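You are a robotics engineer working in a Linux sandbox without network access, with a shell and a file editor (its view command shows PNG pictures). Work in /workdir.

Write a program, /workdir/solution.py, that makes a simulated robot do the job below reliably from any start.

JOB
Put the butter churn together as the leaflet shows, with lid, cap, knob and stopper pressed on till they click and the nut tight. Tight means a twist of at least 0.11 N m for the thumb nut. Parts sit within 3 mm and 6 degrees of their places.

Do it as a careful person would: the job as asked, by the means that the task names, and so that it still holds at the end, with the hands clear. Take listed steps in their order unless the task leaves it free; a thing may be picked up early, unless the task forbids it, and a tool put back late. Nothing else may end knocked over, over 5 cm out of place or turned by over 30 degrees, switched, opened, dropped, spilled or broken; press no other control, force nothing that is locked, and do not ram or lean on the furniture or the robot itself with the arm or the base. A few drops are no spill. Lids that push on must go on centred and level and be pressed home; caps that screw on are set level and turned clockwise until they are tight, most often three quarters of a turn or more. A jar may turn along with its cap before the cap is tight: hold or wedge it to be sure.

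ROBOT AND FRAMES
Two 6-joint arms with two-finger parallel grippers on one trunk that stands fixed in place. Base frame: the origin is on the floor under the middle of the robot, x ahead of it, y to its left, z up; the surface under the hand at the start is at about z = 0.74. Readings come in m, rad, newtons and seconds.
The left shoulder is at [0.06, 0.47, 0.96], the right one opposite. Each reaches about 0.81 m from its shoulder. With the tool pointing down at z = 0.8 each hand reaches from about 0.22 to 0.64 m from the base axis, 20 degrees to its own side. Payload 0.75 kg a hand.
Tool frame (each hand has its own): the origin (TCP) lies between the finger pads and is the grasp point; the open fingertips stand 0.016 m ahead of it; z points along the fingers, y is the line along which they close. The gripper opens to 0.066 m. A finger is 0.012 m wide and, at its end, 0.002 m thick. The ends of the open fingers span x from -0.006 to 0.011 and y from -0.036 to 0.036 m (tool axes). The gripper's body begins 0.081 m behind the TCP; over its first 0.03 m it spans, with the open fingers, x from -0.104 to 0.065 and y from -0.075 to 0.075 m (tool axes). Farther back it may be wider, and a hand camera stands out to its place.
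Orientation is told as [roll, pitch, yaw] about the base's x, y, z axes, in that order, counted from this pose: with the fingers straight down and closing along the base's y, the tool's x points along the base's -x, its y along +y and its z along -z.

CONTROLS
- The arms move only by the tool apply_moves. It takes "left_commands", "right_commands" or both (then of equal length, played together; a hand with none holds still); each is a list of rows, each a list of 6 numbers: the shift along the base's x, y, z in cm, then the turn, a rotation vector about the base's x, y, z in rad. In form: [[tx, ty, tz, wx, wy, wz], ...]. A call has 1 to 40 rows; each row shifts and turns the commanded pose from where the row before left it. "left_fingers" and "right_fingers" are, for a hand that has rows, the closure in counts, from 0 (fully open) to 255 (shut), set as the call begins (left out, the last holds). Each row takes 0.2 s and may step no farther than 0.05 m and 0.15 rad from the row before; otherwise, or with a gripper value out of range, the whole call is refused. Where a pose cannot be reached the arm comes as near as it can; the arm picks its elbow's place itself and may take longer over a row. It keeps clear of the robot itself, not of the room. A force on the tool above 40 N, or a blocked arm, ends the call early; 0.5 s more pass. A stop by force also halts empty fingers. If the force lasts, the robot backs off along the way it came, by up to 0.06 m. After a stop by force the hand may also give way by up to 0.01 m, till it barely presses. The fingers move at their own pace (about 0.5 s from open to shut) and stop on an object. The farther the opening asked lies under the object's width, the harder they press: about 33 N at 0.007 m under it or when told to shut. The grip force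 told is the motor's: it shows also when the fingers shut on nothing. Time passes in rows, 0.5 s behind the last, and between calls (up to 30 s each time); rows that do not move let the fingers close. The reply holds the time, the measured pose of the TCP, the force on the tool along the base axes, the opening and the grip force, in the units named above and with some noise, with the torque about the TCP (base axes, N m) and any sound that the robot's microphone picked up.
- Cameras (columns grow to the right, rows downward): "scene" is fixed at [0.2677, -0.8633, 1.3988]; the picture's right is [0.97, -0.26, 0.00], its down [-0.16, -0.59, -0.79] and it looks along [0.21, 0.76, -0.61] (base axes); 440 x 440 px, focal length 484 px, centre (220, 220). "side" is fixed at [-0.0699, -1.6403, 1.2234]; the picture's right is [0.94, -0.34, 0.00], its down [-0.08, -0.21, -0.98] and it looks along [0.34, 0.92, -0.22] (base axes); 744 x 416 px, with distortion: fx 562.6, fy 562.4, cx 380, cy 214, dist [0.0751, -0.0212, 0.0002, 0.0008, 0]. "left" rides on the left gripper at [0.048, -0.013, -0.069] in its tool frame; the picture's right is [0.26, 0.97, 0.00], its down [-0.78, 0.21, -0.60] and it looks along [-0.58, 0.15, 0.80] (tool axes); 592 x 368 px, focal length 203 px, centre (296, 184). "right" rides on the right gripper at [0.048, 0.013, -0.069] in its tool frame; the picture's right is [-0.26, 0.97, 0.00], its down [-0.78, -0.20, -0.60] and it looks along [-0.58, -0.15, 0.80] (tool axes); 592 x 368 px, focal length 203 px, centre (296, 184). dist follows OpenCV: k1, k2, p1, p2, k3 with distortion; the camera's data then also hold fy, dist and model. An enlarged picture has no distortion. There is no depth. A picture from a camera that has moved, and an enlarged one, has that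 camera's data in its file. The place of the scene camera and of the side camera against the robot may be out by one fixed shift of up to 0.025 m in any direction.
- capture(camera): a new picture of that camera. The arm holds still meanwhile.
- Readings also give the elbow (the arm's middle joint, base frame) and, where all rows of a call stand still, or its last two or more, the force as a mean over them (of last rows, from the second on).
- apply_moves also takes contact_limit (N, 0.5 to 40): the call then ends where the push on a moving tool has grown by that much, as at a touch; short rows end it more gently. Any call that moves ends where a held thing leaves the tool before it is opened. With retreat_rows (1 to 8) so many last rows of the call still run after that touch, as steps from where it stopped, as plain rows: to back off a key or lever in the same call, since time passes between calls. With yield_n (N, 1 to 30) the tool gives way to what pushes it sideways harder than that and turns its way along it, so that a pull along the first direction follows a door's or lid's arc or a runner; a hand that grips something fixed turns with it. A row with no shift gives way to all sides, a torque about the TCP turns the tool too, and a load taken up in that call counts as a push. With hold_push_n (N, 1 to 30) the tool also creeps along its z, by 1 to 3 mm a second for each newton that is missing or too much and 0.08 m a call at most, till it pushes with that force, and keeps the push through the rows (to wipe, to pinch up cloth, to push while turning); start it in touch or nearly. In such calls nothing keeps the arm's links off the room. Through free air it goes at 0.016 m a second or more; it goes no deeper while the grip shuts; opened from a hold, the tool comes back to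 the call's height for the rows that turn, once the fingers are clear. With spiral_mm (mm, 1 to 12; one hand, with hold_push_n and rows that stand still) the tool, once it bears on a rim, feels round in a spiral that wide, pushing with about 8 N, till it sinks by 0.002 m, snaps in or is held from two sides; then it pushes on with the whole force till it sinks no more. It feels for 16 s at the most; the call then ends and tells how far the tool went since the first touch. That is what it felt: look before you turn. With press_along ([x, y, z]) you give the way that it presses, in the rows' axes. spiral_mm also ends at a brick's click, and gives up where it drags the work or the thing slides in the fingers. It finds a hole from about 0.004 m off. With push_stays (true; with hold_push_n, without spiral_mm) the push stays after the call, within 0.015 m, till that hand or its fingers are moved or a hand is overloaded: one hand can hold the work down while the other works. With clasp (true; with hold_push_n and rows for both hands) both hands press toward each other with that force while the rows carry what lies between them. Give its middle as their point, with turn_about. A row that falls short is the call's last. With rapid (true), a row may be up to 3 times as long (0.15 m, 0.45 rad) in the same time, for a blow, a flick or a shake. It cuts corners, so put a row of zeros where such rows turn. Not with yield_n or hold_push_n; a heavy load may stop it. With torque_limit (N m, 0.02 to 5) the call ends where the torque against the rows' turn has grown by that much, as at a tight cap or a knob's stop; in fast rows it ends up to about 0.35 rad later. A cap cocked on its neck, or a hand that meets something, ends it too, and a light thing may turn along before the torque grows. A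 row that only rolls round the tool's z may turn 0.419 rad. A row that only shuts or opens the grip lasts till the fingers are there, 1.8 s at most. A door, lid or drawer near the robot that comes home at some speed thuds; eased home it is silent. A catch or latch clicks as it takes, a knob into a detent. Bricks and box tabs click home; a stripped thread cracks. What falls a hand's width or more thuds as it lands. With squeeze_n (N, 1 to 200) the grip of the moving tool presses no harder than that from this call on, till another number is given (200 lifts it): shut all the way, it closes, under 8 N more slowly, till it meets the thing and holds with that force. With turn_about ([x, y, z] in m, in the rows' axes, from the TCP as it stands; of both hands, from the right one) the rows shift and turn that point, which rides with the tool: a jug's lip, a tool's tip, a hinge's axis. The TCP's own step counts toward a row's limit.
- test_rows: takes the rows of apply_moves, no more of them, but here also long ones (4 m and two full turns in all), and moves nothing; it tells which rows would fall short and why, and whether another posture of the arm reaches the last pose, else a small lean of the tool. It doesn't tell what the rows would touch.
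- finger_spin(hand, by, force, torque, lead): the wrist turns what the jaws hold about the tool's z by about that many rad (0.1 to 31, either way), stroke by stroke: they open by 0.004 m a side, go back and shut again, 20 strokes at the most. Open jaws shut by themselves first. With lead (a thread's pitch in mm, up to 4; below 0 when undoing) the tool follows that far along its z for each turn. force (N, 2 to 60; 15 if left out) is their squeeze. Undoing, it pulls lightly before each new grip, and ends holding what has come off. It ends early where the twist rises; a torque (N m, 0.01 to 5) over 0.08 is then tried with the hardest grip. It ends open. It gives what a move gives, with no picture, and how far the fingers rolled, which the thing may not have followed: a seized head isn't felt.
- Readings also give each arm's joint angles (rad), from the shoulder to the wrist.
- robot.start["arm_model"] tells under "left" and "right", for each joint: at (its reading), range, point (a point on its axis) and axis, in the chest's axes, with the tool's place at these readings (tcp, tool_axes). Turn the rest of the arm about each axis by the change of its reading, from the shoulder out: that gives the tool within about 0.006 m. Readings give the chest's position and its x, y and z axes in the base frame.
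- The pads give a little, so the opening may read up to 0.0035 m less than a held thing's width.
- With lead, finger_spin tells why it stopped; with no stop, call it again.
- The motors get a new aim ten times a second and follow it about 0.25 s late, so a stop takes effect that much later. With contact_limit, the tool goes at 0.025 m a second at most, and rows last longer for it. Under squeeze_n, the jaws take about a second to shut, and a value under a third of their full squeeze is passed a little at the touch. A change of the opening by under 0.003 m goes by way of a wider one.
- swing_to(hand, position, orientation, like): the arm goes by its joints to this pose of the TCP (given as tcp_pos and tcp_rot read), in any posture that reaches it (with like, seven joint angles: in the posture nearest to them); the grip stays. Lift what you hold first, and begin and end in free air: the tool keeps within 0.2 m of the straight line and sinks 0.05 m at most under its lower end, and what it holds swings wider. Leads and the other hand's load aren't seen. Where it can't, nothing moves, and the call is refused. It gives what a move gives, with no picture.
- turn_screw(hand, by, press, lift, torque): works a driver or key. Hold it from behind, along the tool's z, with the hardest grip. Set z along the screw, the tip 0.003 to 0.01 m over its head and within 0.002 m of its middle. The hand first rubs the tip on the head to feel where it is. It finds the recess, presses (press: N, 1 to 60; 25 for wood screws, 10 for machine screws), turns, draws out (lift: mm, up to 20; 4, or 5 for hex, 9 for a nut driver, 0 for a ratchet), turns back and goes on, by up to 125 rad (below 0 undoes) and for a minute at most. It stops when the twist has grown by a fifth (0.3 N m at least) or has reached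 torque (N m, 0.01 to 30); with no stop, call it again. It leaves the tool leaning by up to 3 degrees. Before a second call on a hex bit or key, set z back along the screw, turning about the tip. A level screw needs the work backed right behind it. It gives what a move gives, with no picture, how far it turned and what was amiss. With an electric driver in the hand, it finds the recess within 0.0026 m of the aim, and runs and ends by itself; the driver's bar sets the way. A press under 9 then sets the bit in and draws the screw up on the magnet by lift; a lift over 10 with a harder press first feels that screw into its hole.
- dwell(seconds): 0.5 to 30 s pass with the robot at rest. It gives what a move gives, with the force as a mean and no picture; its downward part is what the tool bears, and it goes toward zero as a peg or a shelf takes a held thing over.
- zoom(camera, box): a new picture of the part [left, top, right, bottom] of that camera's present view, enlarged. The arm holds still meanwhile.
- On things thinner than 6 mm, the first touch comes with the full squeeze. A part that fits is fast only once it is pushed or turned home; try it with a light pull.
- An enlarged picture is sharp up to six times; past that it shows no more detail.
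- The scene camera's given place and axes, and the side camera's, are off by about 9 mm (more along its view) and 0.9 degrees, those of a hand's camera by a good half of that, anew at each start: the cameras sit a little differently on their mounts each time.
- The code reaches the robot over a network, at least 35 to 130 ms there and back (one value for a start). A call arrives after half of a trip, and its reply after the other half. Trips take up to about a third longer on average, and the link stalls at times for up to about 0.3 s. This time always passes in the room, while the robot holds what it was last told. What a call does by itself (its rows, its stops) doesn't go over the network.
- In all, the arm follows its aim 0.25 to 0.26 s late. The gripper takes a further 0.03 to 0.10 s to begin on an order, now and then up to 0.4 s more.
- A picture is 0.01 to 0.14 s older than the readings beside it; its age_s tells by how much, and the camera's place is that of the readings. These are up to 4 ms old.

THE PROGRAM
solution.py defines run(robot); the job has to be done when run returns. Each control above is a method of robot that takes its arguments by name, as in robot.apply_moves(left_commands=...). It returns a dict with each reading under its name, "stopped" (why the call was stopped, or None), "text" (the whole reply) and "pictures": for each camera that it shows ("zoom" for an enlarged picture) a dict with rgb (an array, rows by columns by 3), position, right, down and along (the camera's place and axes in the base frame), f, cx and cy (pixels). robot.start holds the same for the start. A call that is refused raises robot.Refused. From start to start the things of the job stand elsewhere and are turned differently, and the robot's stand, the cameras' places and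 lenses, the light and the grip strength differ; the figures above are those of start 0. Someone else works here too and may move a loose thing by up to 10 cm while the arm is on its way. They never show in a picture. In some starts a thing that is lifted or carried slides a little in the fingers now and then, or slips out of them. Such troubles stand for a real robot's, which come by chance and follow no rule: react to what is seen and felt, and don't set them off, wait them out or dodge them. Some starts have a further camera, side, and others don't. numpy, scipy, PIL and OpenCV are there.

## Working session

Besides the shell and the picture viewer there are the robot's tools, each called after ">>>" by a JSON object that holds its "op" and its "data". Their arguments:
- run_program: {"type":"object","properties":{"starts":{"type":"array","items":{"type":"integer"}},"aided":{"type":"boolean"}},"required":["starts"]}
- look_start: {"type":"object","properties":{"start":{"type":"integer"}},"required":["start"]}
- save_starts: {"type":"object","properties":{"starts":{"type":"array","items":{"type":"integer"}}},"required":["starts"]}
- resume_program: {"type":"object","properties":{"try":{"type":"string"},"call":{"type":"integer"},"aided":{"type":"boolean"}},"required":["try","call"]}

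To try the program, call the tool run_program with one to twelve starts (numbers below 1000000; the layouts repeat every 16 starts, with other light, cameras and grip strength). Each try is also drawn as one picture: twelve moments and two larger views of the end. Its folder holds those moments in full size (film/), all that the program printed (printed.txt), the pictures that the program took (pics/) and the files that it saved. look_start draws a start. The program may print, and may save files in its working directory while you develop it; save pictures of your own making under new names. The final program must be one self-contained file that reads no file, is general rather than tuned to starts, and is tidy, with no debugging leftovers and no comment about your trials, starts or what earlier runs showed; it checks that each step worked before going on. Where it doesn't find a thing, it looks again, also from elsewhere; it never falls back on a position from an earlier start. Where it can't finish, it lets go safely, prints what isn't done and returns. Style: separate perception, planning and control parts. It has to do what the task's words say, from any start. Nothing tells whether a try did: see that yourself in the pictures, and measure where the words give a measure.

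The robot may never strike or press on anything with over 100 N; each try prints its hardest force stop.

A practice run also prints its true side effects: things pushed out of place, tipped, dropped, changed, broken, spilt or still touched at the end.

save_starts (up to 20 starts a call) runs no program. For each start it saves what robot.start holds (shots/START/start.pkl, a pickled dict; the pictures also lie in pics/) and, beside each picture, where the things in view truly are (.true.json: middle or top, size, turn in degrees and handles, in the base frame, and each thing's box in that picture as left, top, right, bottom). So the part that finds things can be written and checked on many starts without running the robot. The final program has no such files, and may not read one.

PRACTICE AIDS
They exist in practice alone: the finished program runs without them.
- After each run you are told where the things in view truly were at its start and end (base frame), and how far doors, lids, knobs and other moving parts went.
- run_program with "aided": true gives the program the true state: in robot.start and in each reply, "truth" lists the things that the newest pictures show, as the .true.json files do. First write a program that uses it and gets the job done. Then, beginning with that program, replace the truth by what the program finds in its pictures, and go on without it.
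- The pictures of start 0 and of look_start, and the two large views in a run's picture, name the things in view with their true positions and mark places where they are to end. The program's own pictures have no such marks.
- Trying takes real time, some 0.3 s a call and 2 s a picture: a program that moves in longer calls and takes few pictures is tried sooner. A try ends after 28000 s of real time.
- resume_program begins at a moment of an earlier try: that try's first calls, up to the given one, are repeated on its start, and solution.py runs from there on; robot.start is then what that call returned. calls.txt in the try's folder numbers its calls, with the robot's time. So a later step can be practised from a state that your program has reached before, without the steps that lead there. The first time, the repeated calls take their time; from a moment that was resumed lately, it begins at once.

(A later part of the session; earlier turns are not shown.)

```bash
cd /workdir; cat src/e_control.py src/f_hand.py
```

```text
# =============================================================================
# Control
# =============================================================================

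class Setback(Exception):
    """A step has not worked."""


class Missing(Setback):
    """A part is not where it was."""

    def __init__(self, part):
        super().__init__(f"the {part.name} is not where it was")
        self.part = part


class InTheWay(Setback):
    """A part has to be put aside first."""

    def __init__(self, part):
        super().__init__(f"the {part.name} is in the way")
        self.part = part


# A picture in which nothing shows can also end a step by way of an empty array or a singular matrix.
MISHAPS = (Setback, ValueError, LookupError, cv2.error)


class Link:
    """The robot's controls. A refusal becomes a setback. The clicks that are heard are counted, less the pops
    with which parts come loose again."""

    def __init__(self, robot):
        self.robot, self.start, self.clicks = robot, robot.start, 0

    def __getattr__(self, control):
        def call(**arguments):
            try:
                reply = getattr(self.robot, control)(**arguments)
            except self.robot.Refused as refusal:
                raise Setback(f"{control} was refused: {refusal}") from refusal
            heard = str(reply.get("heard"))
            self.clicks += heard.count("snap") + heard.count("click") - heard.count("pop")
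            return reply

        return call


class Arm:
    """One arm with its soft, sticking joints.

    A joint comes to rest off its command by its sag under gravity and by a dead
    band on the side it came from. Paths are commanded that much ahead, and what
    still differs is trimmed away by the readings.
    """

    STIFFNESS = np.array([43.0, 265.0, 227.0, 10.4, 37.0, 10.4])

    def __init__(self, robot, hand):
        self.robot, self.hand = robot, hand
        self.body = Kinematics(robot.start, hand)
        self.burden = NO_BURDEN
        self.take(robot.start)
        self.start_afresh()

    def take(self, reply):
        key = self.hand + "_"
        self.q = self.body.joints_of(reply[key + "joint angles"])
        self.notice(pose(reply[key + "tcp_pos"],
                         Rotation.from_euler("xyz", reply[key + "tcp_rot"]).as_matrix() @ TOOL_DOWN))
        self.width = reply[key + "grip_width"]
        self.twisting = -float(np.dot(reply[key + "moment"], self.tool[:3, 2]))
        self.force = np.array(reply[key + "contact_force"])
        self.reply = reply

    def notice(self, tool):
        q = self.body.solve(tool)
        self.tool, self.q = tool, self.q if q is None else q

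    def joints_for(self, tool):
        q = self.body.solve(tool)
        if q is None:
            raise Setback(f"the {self.hand} arm cannot reach that far")
        return q

    def start_afresh(self):
        """Takes the robot's command, which it does not tell, to be what holds the bare arm where it is."""
        self.way = np.zeros(6)
        self.shift, self.twist = np.zeros(3), np.eye(3)
        self.command = self.body.forward(self.q + self.sag_and_band(self.q, NO_BURDEN)[0])

    def sag_and_band(self, q, burden):
        load = self.body.torques(q, burden)
        return (-load * [0, 0.0038, 0.0017, 0.012, 0.009, 0],
                np.abs(load) * [0, 0.0017, 0.0017, 0, 0, 0] + [0.0019, 0.0085, 0, 0.0017, 0.0038, 0.002])

    def command_for(self, q, push=None):
        sag, band = self.sag_and_band(q, self.burden)
        ahead = q + sag + self.way * band
        if push is not None:
            ahead += self.body.jacobian(q).T @ push / self.STIFFNESS
        ahead[2] = max(ahead[2], self.body.crook + 0.05)
        command = self.body.forward(ahead)
        return pose(command[:3, 3] + self.shift, self.twist @ command[:3, :3])

    def play(self, commands, opening=None, **options):
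        """Sends commanded poses as rows, splitting too long a step; tells whether a torque limit ended them."""
        rows = []
        for command in commands:
            shift = command[:3, 3] - self.command[:3, 3]
            twist = turn_vector(command[:3, :3] @ self.command[:3, :3].T)
            count = int(max(norm(shift) / 0.048, norm(twist) / 0.145)) + 1
            rows += [[float(v) for v in np.r_[shift * 100, twist] / count]] * count
            self.command = command
        if opening is not None:
            options[self.hand + "_fingers"] = int(np.clip(round(255 * (1 - opening / FULL_OPENING)), 0, 255))
        for first in range(0, len(rows), 40):
            self.take(self.robot.apply_moves(**{self.hand + "_commands": rows[first:first + 40]}, **options))
            if self.reply["stopped"]:
                self.start_afresh()
                if "torque" not in self.reply["stopped"]:
                    raise Setback(self.reply["stopped"])
                return True
        return False

    def follow(self, joints, **options):
        commands, last = [], self.q
        for q in joints:
            moving = np.abs(q - last) > 0.0007
            self.way = np.where(moving, np.sign(q - last), self.way)
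            last = np.where(moving, q, last)
            commands.append(self.command_for(q))
        return self.play(commands, **options)

    def line(self, start, goal, pace):
        distance, angle = gap(start, goal)
        count = int(max(distance / pace, angle / min(0.12, 8 * pace))) + 1
        shares = np.arange(1, count + 1) / count
        shares = np.r_[0.3 / count, shares[:-1], 1 - 0.4 / count, 1 - 0.12 / count, 1]
        return [self.joints_for(between(start, goal, share)) for share in shares]

    def move(self, *goals, pace=0.03, **options):
        joints, start = [], self.tool
        for goal in goals:
            joints += self.line(start, goal, pace)
            start = goal
        return self.follow(joints, **options)

    def learn(self, goal, gain):
        self.shift += gain * (goal[:3, 3] - self.tool[:3, 3])
        self.twist = turn(gain * turn_vector(goal[:3, :3] @ self.tool[:3, :3].T)) @ self.twist

    def rebase(self):
        """Takes the present command to be the right one for where the arm is."""
        model = self.command_for(self.q)
        self.shift += self.command[:3, 3] - model[:3, 3]
        self.twist = self.command[:3, :3] @ model[:3, :3].T @ self.twist

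    def ease_in(self, goal, onward=-Z, run_up=0.008):
        """Backs off and runs onto the goal, so that no joint has to break loose on the last millimetres."""
        q, behind = self.joints_for(goal), self.joints_for(shifted(goal, -onward * run_up))
        way = np.where(q - behind < -0.002, -1.0, 1.0)
        behind = q - way * np.maximum(np.abs(q - behind), [0.004, 0.012, 0.01, 0.006, 0.008, 0.008])
        self.way = -way
        back = self.command_for(behind)
        self.way = way
        end = self.command_for(q)
        self.play([back] * 2 + [between(back, end, share) for share in (0.35, 0.6, 0.8, 0.93, 1, 1)])
        self.learn(goal, 0.55)

    def relax(self):
        """Commands the place where the arm is, which takes the load off what it leans on."""
        self.way = np.zeros(6)
        end = self.command_for(self.q)
        self.play([between(self.command, end, share) for share in (0.3, 0.6, 0.85, 1)])

    def press(self, force, rows=6, hold=2):
        """Bears down from where the arm is; each joint is commanded ahead by its share of the load."""
        q, push = self.q.copy(), np.r_[0, 0, -force, 0, 0, 0]
        rates = np.linalg.solve(self.body.jacobian(q), np.r_[-Z, 0, 0, 0])
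        self.way = np.where(np.abs(rates) > 0.3, np.sign(rates), 0)
        end = self.command_for(q, push)
        return self.play([between(self.command, end, k / rows) for k in range(1, rows + 1)] + [end] * hold)

    def roll(self, angle, step=0.14, sink=0.0, **options):
        """Turns the wrist alone; sink is how far the tool goes along its fingers meanwhile."""
        count = int(abs(angle) / step) + 1
        self.way[5] = np.sign(angle)
        places = [self.q + np.eye(6)[5] * angle * k / count for k in range(count + 1)]
        models = [self.command_for(q) for q in places]
        shift = self.command[:3, 3] - models[0][:3, 3]
        twist = self.command[:3, :3] @ models[0][:3, :3].T
        return self.play([pose(model[:3, 3] + shift + self.tool[:3, 2] * sink * k / count, twist @ model[:3, :3])
                          for k, model in enumerate(models)][1:], **options)

    def grip(self, opening, rows=4, **options):
        return self.play([self.command] * rows, opening, **options)


class Hand:
    """An arm with its camera and what it holds: looking, picking up, lining up and setting down."""

    EYE_HEIGHT = 1.09
    BORNE = 16.0  # an upward force (N) that the joints' friction does not explain

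    def __init__(self, robot, name, room):
        self.name, self.room = name, room
        self.arm = Arm(robot, name)
        self.body = self.arm.body
        self.camera = HandCamera(robot, self.arm)
        self.side = np.sign(self.body.shoulder[1])
        self.part, self.held, self.grip, self.origin, self.partner = None, None, None, None, None
        self.easy_lift = 10.6  # the torque (N m) up to which the shoulder lifts without strain

    @property
    def pose(self):
        return self.camera.hand

    @property
    def load(self):
        """The pose of the held part."""
        return self.pose @ self.held

    # ---- moving ----

    def joints(self, hand, slack=0.008):
        return self.body.solve(self.camera.as_read(hand), slack)

    def can_reach(self, *hands, slack=0.008):
        return all(self.joints(hand, slack) is not None for hand in hands)

    def move(self, *hands, pace=0.008):
        self.arm.move(*map(self.camera.as_read, hands), pace=pace)

    def ease_in(self, hand, onward=-Z):
        self.arm.ease_in(self.camera.as_read(hand), onward)

    def bulk(self, opening=0.0):
        points = [HAND_BODY, finger_points(max(self.arm.width, opening))[::2]]
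        return np.vstack(points + ([carry(self.held, self.part.hull)] if self.part else []))

    def travel(self, hand, opening=None, alone=True):
        """Goes to a pose by a clear way, as a rule after sending the other hand to its rest.

        The glass is carried low, all else above the small parts.
        """
        goal = self.camera.as_read(hand)
        self.arm.joints_for(goal)
        if alone:
            self.partner.park()
        joints = route(self.body, self.room, self.arm.tool, goal, self.bulk(opening or 0.0),
                       carry(self.partner.pose, self.partner.bulk()), BOARD + (0.02 if self.part is JAR else 0.055))
        if joints is None:
            raise Setback(f"the {self.name} hand has no clear way")
        if self.part is JAR:
            joints = [q for a, b in zip([self.arm.q] + joints, joints) for q in np.linspace(a, b, 3)[1:]]
        before = joints[-2] if len(joints) > 1 else self.arm.q
        ending = [before + share * (joints[-1] - before) for share in (0.6, 0.88, 1)]
        self.arm.follow([(2 * self.arm.q + joints[0]) / 3] + joints[:-1] + ending, opening=opening)
        self.arm.learn(goal, 0.25)

    def park(self):
        rest = pose((0.3, 0.47 * self.side, 1.04), tool_rotation(0))
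        if gap(rest, self.pose)[0] > 0.03:
            self.travel(rest, None if self.part else FULL_OPENING, alone=False)

    def back_off(self, shift):
        """Goes straight by a shift, or as much of it as the arm allows."""
        for share in (1.0, 0.6, 0.3):
            if self.can_reach(shifted(self.pose, shift * share), slack=0.002):
                return self.move(shifted(self.pose, shift * share))

    def lift(self, rise):
        """Goes straight up; over the churn, at least till what it holds is clear of that."""
        if self.part and self.room.over_jar(self.load[:3, 3]):
            rise = max(rise, self.room.top_of_churn() + 0.012 - self.part.lowest(self.load))
        if rise > 0:
            self.back_off(Z * rise)

    def steer(self, goal, tolerance, onward=-Z, tries=5):
        """Eases onto the pose that goal measures anew each time, till the fingertips are within tolerance (mm)."""
        for attempt in range(tries + 1):
            hand = goal()
            miss = np.abs(carry(inverse(hand) @ self.pose, FINGERTIP) - FINGERTIP) / MM / tolerance
            log('  miss', (carry(inverse(hand) @ self.pose, FINGERTIP) - FINGERTIP) / MM, round(gap(hand, self.pose)[1] / DEG, 1))  #dev
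            if miss.max() < 1 + 0.15 * attempt and gap(hand, self.pose)[1] < (1.2 + 0.3 * attempt) * DEG:
                return
            if attempt < tries:
                self.ease_in(hand, onward)
        if miss.max() > 2.5:
            raise Setback(f"the {self.name} hand does not come to its place")

    def best_of(self, hands, opening, lift=0.03, without=(), roll=0.0):
        """The number of the pose that suits the arm best, near a roll of the wrist, and leaves the hand room."""
        costs = []
        for hand in hands:
            q = self.joints(hand, 0.015)
            space = -1 if q is None else self.room.hand_clearance(hand, opening, without, TABLE + 0.005)
            costs.append(0.3 * abs(q[5] - roll) + abs(q[3]) + 0.5 * abs(q[4] - 1.4) + 200 * max(0.0, 0.008 - space)
                         if space > 0 and self.can_reach(shifted(hand, Z * lift)) else np.inf)
        if min(costs) == np.inf:
            raise Setback(f"the {self.name} hand has no room there")
        return int(np.argmin(costs))

    # ---- looking ----

    def calibrate(self):
        sights = []
        for opening in (0.016, 0.04, FULL_OPENING):
            self.arm.grip(opening)
            sights = self.camera.finger_views() + sights
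        return self.camera.calibrate(sights)

    def look_at(self, point, roll=0.0):
        """Goes to where the camera sees a point from high up, above the fingers; tells whether there is such a place."""
        for tilt in sorted(np.arange(-20, 56, 5) * DEG, key=abs):
            rotation = tool_rotation(self.body.bearing(point), tilt, roll)
            ray = rotation @ unit([-0.3, 0, 1])
            eye = point + ray * (self.EYE_HEIGHT - point[2]) / min(ray[2], -0.2)
            there = pose(eye - rotation @ self.camera.mount[:3, 3], rotation)
            if self.can_reach(there, slack=0.03) and there[0, 3] > 0.18:
                self.travel(there, None if self.part else FULL_OPENING)
                return True
        return False

    def screens(self, part, point, hand=None, distance=0.06):
        """What may hide a part at a point: the parts near it and the one in the hand."""
        screens = [(other.shape, self.room.places[other]) for other in self.room.neighbours(part, point, distance)
                   if other not in self.room.riders(part)]
        if self.part and self.part is not part:
            screens.append((self.part.shape, (self.pose if hand is None else hand) @ self.held))
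        return screens
< truncated lines 335-395 >
...:
        """Measures a part from a new posture of the arm, in which the hand may point several degrees amiss."""
        try:
            self.sight(part, 0.02)
        except Missing:
            self.sight(part, 0.06)

    def track(self, part):
        """Follows a part that has hardly moved, even where little of it shows."""
        frame = self.room.places[part]
        fit = self.camera.track(self.room.shape_of(part), frame, self.screens(part, frame[:3, 3]))
        log('track', part.name, f'{fit.score:.2f} {fit.colour:.2f} n{fit.count}', fmt(fit.frame), f'v{DEV["n"]}')  #dev
        if fit.score < 0.4 or fit.count < 25:
            raise Setback(f"the {part.name} has shifted")
        self.room.update(part, fit.frame)
        return fit.frame

    # ---- picking up ----

    def grips(self, part, frame):
        """The ways in which the arm can take a part, as (cost, grip), cheapest first."""
        found = []
        for grip in all_grips(part, frame, frame[:3, 3] - self.body.shoulder):
            hand = frame @ grip.pose
            q = self.joints(hand) if self.body.slack(hand) > 0 else None
            if q is not None:
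                found.append((grip.cost + 0.5 * angle_between(hand[:3, 2], -Z) + 0.12 * abs(q[5]) + 0.3 * abs(q[3])
                              + 3 * abs(hand[2, 1]) + 35 * max(0.0, 0.045 - self.body.slack(hand)), grip))
        return sorted(found, key=lambda option: option[0])

    def best_grip(self, part, ground=None, frame=None):
        """The cheapest grip with room for the hand, and its cost. With the ground given, board edges count too."""
        frame, best = self.room.places[part] if frame is None else frame, (np.inf, None)
        floor, without = part.lowest(frame), [part] + [JAR] * bool(self.room.over_jar(frame[:3, 3]) and part is PADDLE)
        for cost, grip in self.grips(part, frame):
            if cost > best[0]:
                break
            hand = frame @ grip.pose
            way_in = [hand, standoff(part, frame, hand, 0.0), standoff(part, frame, hand, 0.02)]
            if not self.can_reach(*way_in) or grip.fouls():
                continue
            space = min(self.room.hand_clearance(place, grip.opening, without, floor) for place in way_in)
            tips = carry(hand, [FINGERTIP + (x, side * (grip.width + share * (grip.opening - grip.width)) / 2, 0)
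                                for x in (-0.006, 0.006) for side in (-1, 1) for share in (0.4, 0.8, 1.3)])
            over = tips[:, 2].min() - floor
            cost += 60 * max(0.0, 0.016 - space) + 300 * max(0.0, 0.001 - over)
            if ground and over < BOARD - TABLE + 0.002:
                round_it = carry(frame, part.middle) + circle(16) * (part.size / 2 + 0.004)
                cost += 6 * ground.share("green", tips) * (ground.share("green", round_it) < 0.6)
            if space > 0.003 and cost < best[0]:
                best = (cost, grip)
        return best

    def obstacle(self, part):
        """The loose part without which the hand could take another one, if there is such."""
        places = self.room.places
        for other in self.room.neighbours(part, places[part][:3, 3], 0.2):
            if other not in self.room.built:
                frame = places.pop(other)
                grip, places[other] = self.best_grip(part)[1], frame
                if grip:
                    return other
        return None

    def look_over(self, part):
        """Goes above a part and measures it, its neighbours and the ground round it; gives the best grip."""
        places, frame, grip = self.room.places, self.room.places[part], self.best_grip(part)[1]
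        aboves = [standoff(part, frame, frame @ grip.pose, space) for space in (0.06, 0.04, 0.02)] if grip else []
        above = next((hand for hand in aboves if self.can_reach(hand, slack=0.015)
                      and self.camera.takes_in(carry(frame, part.corners), hand)), None)
        if above is not None:
            self.travel(above, FULL_OPENING)
        elif not self.look_at(carry(frame, part.middle)):
            raise Setback(f"the {part.name} is out of reach")
        self.accept(part, self.identify(part, frame, 0.04))
        for other in self.room.neighbours(part, places[part][:3, 3], 0.11):
            if other not in self.room.built:
                fit = self.measure(other, spun_poses(other, places[other]), 0.035, 6 * MM)
                if fit.merit > SURE:
                    self.room.update(other, fit.frame)
        foot = np.r_[places[part][:2, 3], part.lowest(places[part]) + 0.004]
        view = self.camera.view([foot], 0.05, [(part.shape, places[part])])
        return self.best_grip(part, Survey(view, foot, 0.06))[1]

    def way_in(self, grip):
        """The shift over the table that brings the heavy jar to where the shoulder can lift it."""
        room = copy.copy(self.room)
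        room.places = dict(room.places)
        frame = room.places.pop(JAR)
        hand, burden = frame @ grip.pose, (JAR_WEIGHT, carry(inverse(grip.pose), JAR.middle))
        points = np.vstack([carry(frame, JAR.hull), carry(hand, HAND_BODY)])
        options = []
        for shift in [np.zeros(3), *(way * length for length in np.arange(0.02, 0.25, 0.02) for way in circle(24))]:
            q = self.joints(shifted(hand, shift), 0.06 if shift.any() else 0.045)
            strain = np.inf if q is None else self.body.torques(q, burden)[1] - self.easy_lift
            if strain < 0.6 and room.STAND_FRONT + 0.08 - frame[0, 3] < shift[0] < 0.02:
                options.append((norm(shift) + 0.05 * shift.any() + 0.3 * max(0.0, strain) + 0.01 * room.board_cover(
                    frame[:2, 3], shift[:2], JAR.bulk[0, 2] + 0.012), shift))
        best = (np.inf, None, [])
        for cost, shift in sorted(options, key=lambda option: option[0]):
            if cost < best[0]:
                parts = room.in_the_way(points, shift)
                best = min(best, (cost + 0.3 * len(parts) + 0.5 * (PADDLE in parts), shift, parts), key=lambda b: b[0])
        log('way in', best[0], best[1], [p.name for p in best[2]])  #dev
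        if best[2]:
            raise InTheWay(best[2][0])
        if best[1] is None:
            raise Setback("the jar is too far away to be lifted")
        return best[1]

    def draw_in(self, shift):
        """Slides the held jar over the table, bearing a part of its weight."""
        self.arm.burden = (0.3 * JAR_WEIGHT, carry(self.held, JAR.middle))
        try:
            if shift.any():
                self.move(shifted(self.pose, shift), pace=0.005)
        finally:
            self.origin, self.arm.burden = self.load, (JAR_WEIGHT, self.arm.burden[1])

    def pick(self, part):
        places, grip = self.room.places, self.look_over(part)
        if grip is None:
            other = self.obstacle(part)
            raise InTheWay(other) if other else Setback(f"the {self.name} hand cannot take the {part.name}")
        way_in = self.way_in(grip) if part is JAR else None

        def near():
            return standoff(part, places[part], places[part] @ grip.pose, 0.01)

        self.travel(near(), grip.opening)
        self.sight(part, 0.012)
        self.move(near(), shifted(places[part] @ grip.pose, Z * 0.002))
        self.steer(lambda: self.sight(part, 0.005) @ grip.pose, np.array([1.0, 1.5, 1.3]) * (3 if part is JAR else 1))
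        self.origin = places.pop(part)
        self.part, self.held, self.grip = part, inverse(self.pose) @ self.origin, grip
        self.arm.grip(grip.width + 0.008, 2)
        self.arm.grip(0.0, 5)
        log('  gripped', self.arm.width, self.arm.reply[self.name + '_grip_force'], fmt(self.held), self.arm.q)  #dev
        if part is JAR:
            self.draw_in(way_in)
        self.lift(0.025)
        self.check_load()

    # ---- holding ----

    def holds(self):
        return self.part is not None and self.arm.width > 0.35 * self.grip.width

    def has_clicked(self):
        """Whether the held part has snapped on; the slightest pull would undo that or lift the churn."""
        return (self.part in SNAPS and self.room.over_jar(self.load[:3, 3])
                and self.arm.robot.clicks > len(self.room.snaps()))

    def lean(self):
        """The angle of the fingers to the held part's axis, about the line they close on."""
        return float(np.arctan2(self.held[0, 2], -self.held[2, 2]))

    def holds_straight(self, excess):
        """Whether the part can be fitted as it sits in the fingers; the nut has to turn on the spot."""
        return self.part.allows(self.lean(), excess) and (self.part is not NUT or norm(self.held[:2, 3]) < 2.9 * MM)

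    def slips(self):
        """Lists of poses that the part may have slipped into: swung between the fingers, or sunk and spun."""
        load, hand = self.load, self.pose
        yield [turned_about(load, turn(hand[:3, 1] * angle * DEG), carry(hand, FINGERTIP))
               for angle in (0, -8, 8, -16, 16, -26, 26, -38, 38)]
        yield [frame for drop in (0.0, 0.015, 0.03)
               for frame in spun_poses(self.part, shifted(load, -Z * drop), 45 * DEG)]

    def check_load(self):
        """Measures how the part sits in the fingers; gives how far its foot has moved in them."""
        part, before = self.part, self.held
        if not self.holds():
            raise Setback(f"the {part.name} is not in the hand")
        fit = self.measure(part, [self.load], 0.006, freedom=(5 * MM, 0.1, 0.1))
        for guesses in self.slips():
            if fit.merit < 0.45:
                fit = max(fit, self.measure(part, guesses, 0.015, 10 * MM), key=lambda f: f.merit)
        log('  load', f'{fit.score:.2f} {fit.colour:.2f}', fmt(inverse(fit.hand) @ fit.frame), self.arm.width, f'v{DEV["n"]}')  #dev
        if fit.merit < 0.25:
            raise Setback(f"the {part.name} cannot be made out in the hand")
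        self.held = inverse(fit.hand) @ fit.frame
        return gap(before, self.held)[0]

    # ---- setting down ----

    def hand_for(self, frame):
        """The hand's pose that puts the held part in a frame; a round part keeps its present turn."""
        if not self.part.period:
            frame = pose(frame[:3, 3], turn_onto(self.load[:3, 2], frame[:3, 2]) @ self.load[:3, :3])
        return frame @ inverse(self.held)

    def placing(self, frames, lift=0.03, without=()):
        """Of the frames the part may be put in, the one that suits the arm best as it stands."""
        return frames[self.best_of([frame @ inverse(self.held) for frame in frames], self.grip.width + 0.012,
                                   lift, without, self.arm.q[5])]

    def line_up(self, aim, tolerance=0.8):
        """Brings the held part to the frame that aim measures, and makes sure that it has not slid meanwhile."""
        for _ in range(3):
            self.steer(lambda: self.hand_for(aim()), np.array([tolerance, tolerance, 2.0]))
            if self.check_load() < tolerance * MM:
                break
        self.arm.rebase()

    def lower(self, frame, step=0.008):
        """Takes the held part straight down to a frame; gives the height at which something holds it up."""
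        while True:
            height = self.load[2, 3] - frame[2, 3]
            down = min(height + 0.002, step)
            self.move(self.hand_for(shifted(frame, Z * (height - down))), pace=0.002)
            left = self.load[2, 3] - frame[2, 3]
            log('  lower', round(down * 1e3, 1), (self.load[:3, 3] - frame[:3, 3]) * 1e3, self.arm.force)  #dev
            if left < 0.0003 or height - left < 0.25 * down or self.arm.force[2] > self.BORNE or self.has_clicked():
                return left

    def press_home(self, forces):
        """Bears down, harder and harder while a click is missing."""
        for force in forces:
            self.arm.press(force)
            log('  press', force, self.arm.force, self.pose[:3, 3] * 1e3)  #dev
            if self.arm.robot.clicks >= len(self.room.snaps()) + (self.part in SNAPS):
                break

    def let_go(self, space=0.02):
        part, frame = self.part, self.load
        self.arm.burden = NO_BURDEN
        if self.has_clicked():
            self.room.add(part)
        else:
            self.arm.relax()
        self.room.places[part], self.part = self.load, None
        self.arm.grip(self.grip.width + 0.010)
        self.back_off(standoff(part, frame, self.pose, space)[:3, 3] - self.pose[:3, 3])

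    def resting_pose(self, spot):
        """How the held part can rest on a spot of the table: upright, or tipped a little where the hand needs that.
        Else it is laid as it lay, or on its side if it stood on its head, and turned to suit the next grip."""
        part, axis = self.part, self.held[1, :3] * -np.sign(self.lean())

        def all_round(rotation):
            frame = pose(-rotation @ part.middle * (1, 1, 0) - Z * part.lowest(pose(rotation=rotation)), rotation)
            return [spun(angle, (*spot, TABLE)) @ frame for angle in ALL_ROUND]

        def choices():
            yield from (all_round(turn(axis * tip * DEG)) for tip in (0, 6, 12, 18) if part is not PADDLE)
            for rotation in [turn(axis * np.pi / 2)] * bool(self.origin[2, 2] < -0.8) + [self.origin[:3, :3]]:
                frames = sorted(all_round(rotation), key=lambda frame: self.best_grip(part, frame=frame)[0])
                yield from ([frame] for frame in frames)

        for frames in choices():
            with contextlib.suppress(Setback):
                return self.placing(frames)
        raise Setback(f"the {part.name} cannot be set down")

    def set_down(self, spot):
        frame = self.resting_pose(spot)
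        self.travel(shifted(frame, Z * 0.025) @ inverse(self.held))
        self.check_load()
        self.arm.rebase()
        self.move(self.hand_for(shifted(frame, Z * 0.008)), pace=0.004)
        self.lower(shifted(frame, -Z * 0.016), 0.004)
        self.let_go()

    def put_jar_back(self):
        """Gives up a lift that the shoulder has not managed; the next one will start from nearer."""
        self.easy_lift -= 0.5
        self.move(self.hand_for(shifted(self.origin, Z * max(0.0, self.load[2, 3] - self.origin[2, 3]))), pace=0.004)
        self.lower(shifted(self.origin, -Z * 0.016), 0.004)
        self.let_go()

    def regain(self):
        """After a setback: notes what has been lost, lets go of anything fixed and draws back."""
        if self.has_clicked():
            self.let_go()
        if self.part and not self.holds():
            self.room.lose(self.part, self.load[:3, 3])
            self.part, self.arm.burden = None, NO_BURDEN
        if self.part is None and self.arm.width < 0.036:
            self.arm.grip(self.arm.width + 0.012)
        self.arm.relax()
        if self.part is JAR and self.body.torques(self.arm.q, self.arm.burden)[1] > self.easy_lift - 0.3:
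            self.put_jar_back()
        self.lift(0.05 * (self.pose[2, 3] < 1.0 and self.part is not JAR))
```

```bash
cd /workdir; sed -n 128,200p src/f_hand.py
```

```text
    def screens(self, part, point, hand=None, distance=0.06):
        """What may hide a part at a point: the parts near it and the one in the hand."""
        screens = [(other.shape, self.room.places[other]) for other in self.room.neighbours(part, point, distance)
                   if other not in self.room.riders(part)]
        if self.part and self.part is not part:
            screens.append((self.part.shape, (self.pose if hand is None else hand) @ self.held))
        return screens

    def doubt_from(self, hand, part, point):
        """How uncertain a point of a part would be, measured with the hand in a pose."""
        frame = self.room.places[part]
        if not self.can_reach(hand, slack=0.02):
            return np.inf
        return self.camera.foresee(self.room.shape_of(part), frame, hand, self.screens(part, frame[:3, 3], hand), point)

    def viewpoint(self, hand, *sights):
        """A pose beside or above the given one from which the sights, each a part and a point of it, show well."""
        shifts = [way * offset + Z * rise for offset in (0.0, 0.03, 0.06, 0.1) for rise in (0.0, 0.04)
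                  for way in circle(10 if offset else 1)]
        shifts = [shift for shift in shifts
                  if not shift.any() or self.room.clearance(carry(shifted(hand, shift), self.bulk())) > 0.012]
        return shifted(hand, min(shifts, key=lambda shift: 0.004 * norm(shift) + sum(
            self.doubt_from(shifted(hand, shift), part, point) for part, point in sights)))

    def measure(self, part, guesses, radius, depth=3 * MM, freedom=(10 * MM, 0.08, 0.2)):
        """Fits a part that is within the radius of one of the guesses."""
        depths = np.linspace(-depth, depth, 1 + 2 * int(np.ceil(depth / (6 * MM))))
        fit = self.camera.locate(self.room.shape_of(part), guesses, radius, freedom, depths,
                                 self.screens(part, guesses[0][:3, 3]))
        if not part.period:
            fit.frame[:3, :3] = turn_onto(guesses[0][:3, 2], fit.frame[:3, 2]) @ guesses[0][:3, :3]
        return fit

    def identify(self, part, frame, radius):
        """Fits a loose part within the radius of a frame, however it stands or lies."""
        def measure(poses, radius=0.02, depth=0.0):
            return discounted(part, self.measure(part, poses, radius, depth, (20 * MM, 0.2, 0.3)), part.lowest(frame))

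        fit = measure(spun_poses(part, frame), radius, 12 * MM)
        if part.period:
            centre, radius = (fit.frame, 0.006) if fit.merit > FOUND else (frame, radius)
            fit = max(fit, measure(spun_poses(part, centre, np.pi), radius), key=lambda fit: fit.merit)
        fit = any_stance(part, fit, frame, measure)
        if part in self.room.last_seen and part in (CAP, KNOB, STOPPER) and fit.merit > 0.15:
            other = measure([fit.frame @ pose(Z * part.height, turn(X * np.pi))], 0.004)
            log('  flipped', round(fit.merit, 2), round(other.merit, 2), fmt(other.frame))  #dev
            fit = other if other.merit > fit.merit + 0.02 else fit
        return fit

    def accept(self, part, fit, least=FOUND):
        """Takes a fit for the part's place, and an upright part as a plumb line."""
        log('sight', part.name, f'{fit.score:.2f} {fit.colour:.2f} n{fit.count}', fmt(fit.frame), f'v{DEV["n"]}')  #dev
        if fit.merit < least:
            raise Missing(part)
        tilt = angle_between(fit.frame[:3, 2], Z)
        if tilt < 7 * DEG and fit.score > 0.5 or 3 * DEG < tilt < 15 * DEG and part in self.room.built:
            self.camera.level(fit, (0.15 if part.size > 0.05 else 0.6) * DEG)
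            log('  lean', self.name, self.camera.errors / DEG, self.arm.q)  #dev
        self.room.update(part, fit.frame)
        return fit.frame

    def sight(self, part, radius):
        """Measures a part that is within the radius of where the room has it."""
        frame, roughly = self.room.places[part], radius > 0.01
        return self.accept(part, self.measure(part, spun_poses(part, frame) if roughly else [frame], radius,
                                              12 * MM if roughly else 3 * MM))

    def seek(self, part):
        """Measures a part from a new posture of the arm, in which the hand may point several degrees amiss."""
        try:
            self.sight(part, 0.02)
        except Missing:
```

```bash
cd /workdir; sed -n 1,330p src/g_job.py
```

```text
# =============================================================================
# The job
# =============================================================================

class Scout:
    """Searches the table for parts with the hand cameras, patch by patch."""

    ROWS = (0.48, 0.24, 0.0, -0.24, -0.48)
    PATCHES = [np.array([x, y, BOARD]) for y in ROWS for x in (0.42, 0.6, 0.76)]
    FRONT = [np.array([0.27, y, BOARD]) for y in ROWS[::-1]]

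    def __init__(self, hands, room):
        self.hands, self.room = hands, room

    def tours(self, parts):
        """Lists of (patch, the hand's roll): outward from where a part was last seen, then again from aside."""
        hints = [np.r_[self.room.last_seen[part][:2], BOARD] for part in parts if part in self.room.last_seen]
        sides = (np.pi / 2, -np.pi / 2)
        if len(parts) == 1 and hints:
            patches = sorted(self.PATCHES + self.FRONT, key=lambda patch: norm(patch - hints[0]))
            yield [(hints[0], 0.0)]
            yield [(hints[0], roll) for roll in sides]
            for first in range(0, len(patches), 4):
                yield [(patch, 0.0) for patch in patches[first:first + 4]]
        else:
            yield [(patch, 0.0) for patch in self.PATCHES]
            yield [(patch, 0.0) for patch in self.FRONT]
        for roll in sides:
            yield [(patch, roll) for patch in self.PATCHES + self.FRONT]

    def find(self, parts):
        """Puts the parts into the room."""
        merits = {part: self.look_on_churn(part) for part in parts}
        for tour in self.tours(parts):
            if min(merits.values()) >= LIKELY:
                return
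            surveys = [survey for survey in itertools.starmap(self.survey, tour) if survey]
            for part in (part for part in parts if merits[part] < LIKELY):
                fit = self.pick_out(part, surveys, {other: frame for other, frame in self.room.places.items()
                                                    if merits.get(other, SURE) >= LIKELY})
                if fit.merit > max(FOUND, merits[part]):
                    merits[part] = fit.merit
                    self.room.update(part, fit.frame)
        if min(merits.values()) < FOUND:
            raise Setback("not found: " + ", ".join(part.name for part in parts if merits[part] < FOUND))

    def pick_out(self, part, surveys, known):
        """The best fit of a part in the surveys; a doubtful one gets a closer look."""
        best, mistaken = Fit(pose()), []
        while best.merit < LIKELY and len(mistaken) < min(3, len(surveys)):
            fit = search(part, surveys, known, mistaken)
            log('scout', part.name, f'{fit.score:.2f} {fit.colour:.2f} m{fit.merit:.2f} n{fit.count}', fmt(fit.frame), TD(part, fit.frame), f'cpu {time.process_time():.0f}')  #dev
            mistaken.append(carry(fit.frame, part.middle))
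            hand = 0.1 < fit.merit < SURE and self.look_at(mistaken[-1], 0.0)
            if hand:
                fit = settled(part, hand.identify(part, fit.frame, 0.035))
                log('closer', part.name, f'{fit.score:.2f} {fit.colour:.2f} m{fit.merit:.2f} n{fit.count}', fmt(fit.frame), TD(part, fit.frame), f'v{DEV["n"]}')  #dev
            best = max(best, fit, key=lambda fit: fit.merit)
        return best

    def look_on_churn(self, part):
        """Looks on its seat and on the lid for a part that was lost over the churn; gives the merit of the find."""
        room = self.room
        if LID not in room.built or not room.over_jar(room.last_seen.get(part, np.zeros(3))):
            return 0.0
        hand = self.look_at(room.places[LID][:3, 3], 0.0)
        hand.seek(LID)
        fit = max(hand.identify(part, room.seat(part), 0.006),
                  hand.identify(part, shifted(room.places[LID], Z * 14.5 * MM), 0.05), key=lambda fit: fit.merit)
        log('on churn', part.name, f'{fit.score:.2f} m{fit.merit:.2f}', fmt(fit.frame), TD(part, fit.frame))  #dev
        if 0.8 * fit.merit > FOUND:
            room.update(part, fit.frame)
        return 0.8 * fit.merit

    def find_churn(self):
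        """Finds the churn anew after it has been moved: by its lid, or before that by the jar."""
        part = LID if LID in self.room.built else JAR
        frame, level = self.room.places[part], TABLE + seat_of(LID)[2, 3] * (part is LID)
        for roll in (0.0, np.pi / 2, -np.pi / 2):
            survey = self.survey(np.r_[frame[:2, 3], level + 0.005], roll)
            fit = search(part, [survey] if survey else [], {}, [], level)
            log('churn', part.name, f'{fit.score:.2f} m{fit.merit:.2f}', fmt(fit.frame), TD(part, fit.frame))  #dev
            if fit.merit > FOUND:
                self.room.update(part, spun(heading((fit.frame if part is LID else frame)[:3, 0]), fit.frame[:3, 3]))
                return self.look_at(self.room.places[part][:3, 3], roll).seek(part)

    def look_at(self, point, roll):
        """Brings the nearest free hand to where its camera sees a point; gives that hand."""
        def effort(hand):
            return hand.part is not None, hand.body.reach(point) - 0.03 * (hand.pose[1, 3] * hand.side < 0.4)

        return next((hand for hand in sorted(self.hands, key=effort) if hand.look_at(point, roll)), None)

    def survey(self, patch, roll):
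        hand = self.look_at(patch, roll)
        view = hand and hand.camera.view(patch + circle(8) * 0.17)
        SURVEY(view, patch, hand)  #dev
        survey = view and Survey(view, patch + Z * 0.005, 0.16)
        if survey and JAR not in self.room.built:
            self.room.note_boards(survey.boards())
        return survey


class Job:
    """The leaflet's steps. Each is checked, and tried again from where things stand if it has not worked."""

    ATTEMPTS = 7
    WORK_SPOT = np.array([0.275, 0.0])
    LID_TURN = np.pi
    WRIST_ROLL, TIGHT = 2.85, 0.25

    def __init__(self, robot):
        self.link, self.room = Link(robot), Room()
        self.hands = [Hand(self.link, name, self.room) for name in ("left", "right")]
        self.hands[0].partner, self.hands[1].partner = self.hands[::-1]
        self.scout = Scout(self.hands, self.room)
        self.worker = self.hands[0]

    def work(self):
        self.attempt(self.prepare)
        steps = {JAR: self.stand_jar, PADDLE: self.stand_paddle, LID: self.fit_lid, GEAR: self.fit_gear,
                 CAP: self.fit_cap, WHEEL: self.fit_wheel, NUT: self.fit_nut, KNOB: self.fit_knob,
                 STOPPER: self.fit_stopper}
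        for part in PARTS:
            if part in self.room.done: continue  #dev
            log('=====', part.name)  #dev
            self.attempt(steps[part])
            self.attempt(partial(self.secure, part))
            self.room.done.append(part)
            checkpoint(part.name, self)  #dev

    def attempt(self, step):
        setback = None
        for number in range(self.ATTEMPTS):
            try:
                if setback:
                    self.recover(setback, number)
                return step()
            except MISHAPS as newest:
                log('SETBACK', newest, '' if isinstance(newest, Setback) else 'CRASH ' + traceback.format_exc()); TR(*DEV['truth'])  #dev
                setback = newest
        raise setback

    def recover(self, setback, number):
        """Draws back and finds out where things are. A part that has failed twice in one grip is set down."""
        self.regain()
        if isinstance(setback, Missing) and setback.part in self.room.built and setback.part is not NUT:
            self.scout.find_churn()
        elif isinstance(setback, Missing):
            self.room.lose(setback.part, self.room.places[setback.part][:3, 3])
        elif isinstance(setback, InTheWay):
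            self.put_aside(self.take(setback.part))
        elif number % 3 == 0 and self.worker.part not in (None, PADDLE):
            self.put_aside(self.worker)

    def regain(self):
        for hand in (self.worker, self.worker.partner):
            try:
                hand.regain()
            except MISHAPS as setback:
                print("while drawing back:", setback)

    def withdraw(self):
        """Sets down whatever is still held and takes both hands away."""
        for hand in (self.worker, self.worker.partner):
            for _ in range(3):
                try:
                    if hand.holds():
                        self.put_aside(hand)
                    hand.park()
                    break
                except MISHAPS:
                    self.regain()

    def prepare(self):
        for hand in sorted(self.hands, key=lambda hand: -abs(hand.pose[1, 3])):
            hand.park()
        for hand in self.hands:
            if not hand.calibrate():
                raise Setback(f"the {hand.name} camera does not see its fingers")
        self.scout.find([part for part in (LID, JAR, PADDLE, WHEEL, STOPPER, GEAR, KNOB, CAP, NUT)
                         if part not in self.room.places])
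        log('SURVEY', [(p.name, TD(p, f)) for p, f in self.room.places.items()])  #dev
        checkpoint('survey', self)  #dev

    # ---- moves that the steps share ----

    def put_aside(self, hand):
        spots = [(x, y * hand.side) for x in (0.3, 0.34, 0.26) for y in (0.25, 0.3, 0.35, 0.2)]
        hand.set_down(self.room.free_spot(spots, hand.part.size / 2 + 0.06))

    def hand_to_take(self, part):
        point = self.room.places[part][:3, 3]
        return min(self.hands, key=lambda hand: (hand.best_grip(part)[0], hand.body.reach(point)))

    def take(self, part):
        """Gives a hand that holds the part."""
        if self.worker.part not in (None, part):
            self.put_aside(self.worker)
        if self.worker.part is None:
            if part not in self.room.places:
                self.scout.find([part])
            self.worker = self.hand_to_take(part)
            self.worker.pick(part)
        return self.worker

    def fetch(self, part):
        """Gives a hand that holds the part in a way in which it can be fitted, if need be after a new grip."""
        for _ in range(4):
            hand = self.take(part)
            if hand.grip.ready and hand.holds_straight(3.5 * DEG):
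                return hand
            self.put_aside(hand)
        raise Setback(f"the {part.name} cannot be held straight")

    def look_at_churn(self, hand, near, part):
        """Measures the churn, and what the part sits on, from a good place near the given pose of the hand."""
        base = SEATS[part][0]
        main = base if base is JAR else LID
        sights = [(main, Z * 0.06), (base, seat_of(part)[:3, 3])]
        hand.travel(hand.viewpoint(near, *sights))
        hand.seek(main)
        hand.sight(main, 0.004)
        if WHEEL in self.room.built:
            self.inspect(hand, WHEEL)

    def bring(self, part, spins, hover, roll=0.0):
        """Lines the part up so high over its seat; gives the hand and the part's turn there."""
        room, hand = self.room, self.fetch(part)
        seats = [self.room.seat(part, spin) @ inverse(hand.held) for spin in spins]
        spin = spins[hand.best_of(seats, part.width + 0.012, hover + 0.03, roll=roll)]
        above = self.room.seat(part, spin)
        above[2, 3] = max(above[2, 3] + hover + 0.02, room.top_of_churn() + 0.017)
        self.look_at_churn(hand, above @ inverse(hand.held), part)
        hand.check_load()
        if not hand.holds_straight(6.5 * DEG):
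            raise Setback(f"the {part.name} has slid in the fingers")
        over = shifted(self.room.seat(part, spin), Z * hover) @ inverse(hand.held)
        hand.arm.rebase()
        hand.move(shifted(over, Z * (hand.pose[2, 3] - over[2, 3])), over)
        return hand, spin

    def put_on(self, part, spins, hover, rest, wriggle=0.0, roll=0.0):
        """Brings the part onto its seat, to within the height rest. Teeth and squares are wriggled into each other."""
        hand, spin = self.bring(part, spins, hover, roll)
        base = SEATS[part][0]

        def aim():
            hand.track(base)
            return shifted(self.room.seat(part, spin), Z * hover)

        for _ in range(3):
            hand.line_up(aim)
            for twist in np.array([0, 1, -1, 2, -2, 3, -3] if wriggle else [0]) * wriggle:
                hand.lower(shifted(self.room.seat(part, spin + twist), Z * THREAD_LENGTH * (part is NUT)))
                if hand.has_clicked():
                    return hand
                hand.check_load()
                hand.track(base)
                offset = (inverse(self.room.seat(part, spin)) @ hand.load)[:3, 3]
                log('  REL', part.name, fmt(inverse(self.room.seat(part, spin)) @ hand.load)); TR(part.name)  #dev
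                if offset[2] < rest and norm(offset[:2]) < 3 * MM:
                    return hand
                if offset[2] > hover - 6 * MM and part is not GEAR:
                    break
            hand.move(hand.hand_for(shifted(self.room.seat(part, spin), Z * (hover + 0.004))), pace=0.004)
        raise Setback(f"the {part.name} does not go on")

    def inspect(self, hand, part):
        """Measures a part on the churn; gives its offset from its seat."""
        seat, believed = self.room.seat(part), self.room.places[part]
        turn_there = heading((inverse(seat) @ believed)[:3, 0])
        guess = shifted(seat @ spun(turn_there), Z * (believed[2, 3] - seat[2, 3]) * (part is NUT))
        fit = hand.measure(part, spun_poses(part, guess), 0.004, freedom=(3 * MM, 0.03, 0.2))
        offset = inverse(seat) @ fit.frame
        log('  INSPECT', part.name, f'{fit.score:.2f} {fit.colour:.2f} n{fit.count}', fmt(offset), f'v{DEV["n"]}'); TR(part.name)  #dev
        if fit.merit < FOUND:
            raise Missing(part)
        self.room.places[part] = fit.frame
        return offset[:3, 3]

    def sits(self, hand, part, height):
        """Whether the part is seen in its seat, to within a height. A doubt is settled by a look from a better place."""
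        for better in (False, True):
            try:
                if better:
                    self.look_at_churn(hand, shifted(hand.pose, Z * 0.01), part)
                else:
                    hand.track(JAR if part is PADDLE else LID)
                offset = self.inspect(hand, part)
                if norm(offset[:2]) < 2.5 * MM and offset[2] < height:
                    return True
            except Setback:
                if better:
                    raise
        return False

    def confirm(self, hand, part, height=1.8 * MM):
        """Counts a part to the churn if it is seen in its seat."""
        if not self.sits(hand, part, height):
            raise Setback(f"the {part.name} does not sit in its place")
        self.room.add(part)

    def press_from_above(self, part):
        """Presses a part with the fingertips: the bare lid round its bearing, later on its post."""
        hand, point, opening = self.worker, Z * part.height, 0.005
        if part is LID and GEAR in self.room.built:
            point = point + np.array([POST, 0, 1.5 * (NUT in self.room.built)]) * MM
        elif part is LID:
            point, opening = Z * 15.2 * MM, 0.017

        def tips_at(height, spin):
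            return pose(carry(self.room.places[part], point) + Z * height, tool_rotation(0, 0, spin)) @ pose(-FINGERTIP)

        spin = ALL_ROUND[hand.best_of([tips_at(0.003, spin) for spin in ALL_ROUND], opening, without=[PADDLE])]
        hand.travel(tips_at(0.045, spin), opening=opening)
        hand.sight(LID, 0.015)
        hand.move(tips_at(0.012, spin))

        def goal():
            hand.sight(LID, 0.005)
            return tips_at(0.003, spin)

        hand.steer(goal, np.array([1.2, 1.2, 2.0]))
        hand.arm.rebase()
        hand.move(tips_at(-0.002, spin), pace=0.002)
        hand.press_home((10, 14, 17, 20, 23))
        hand.arm.relax()
```

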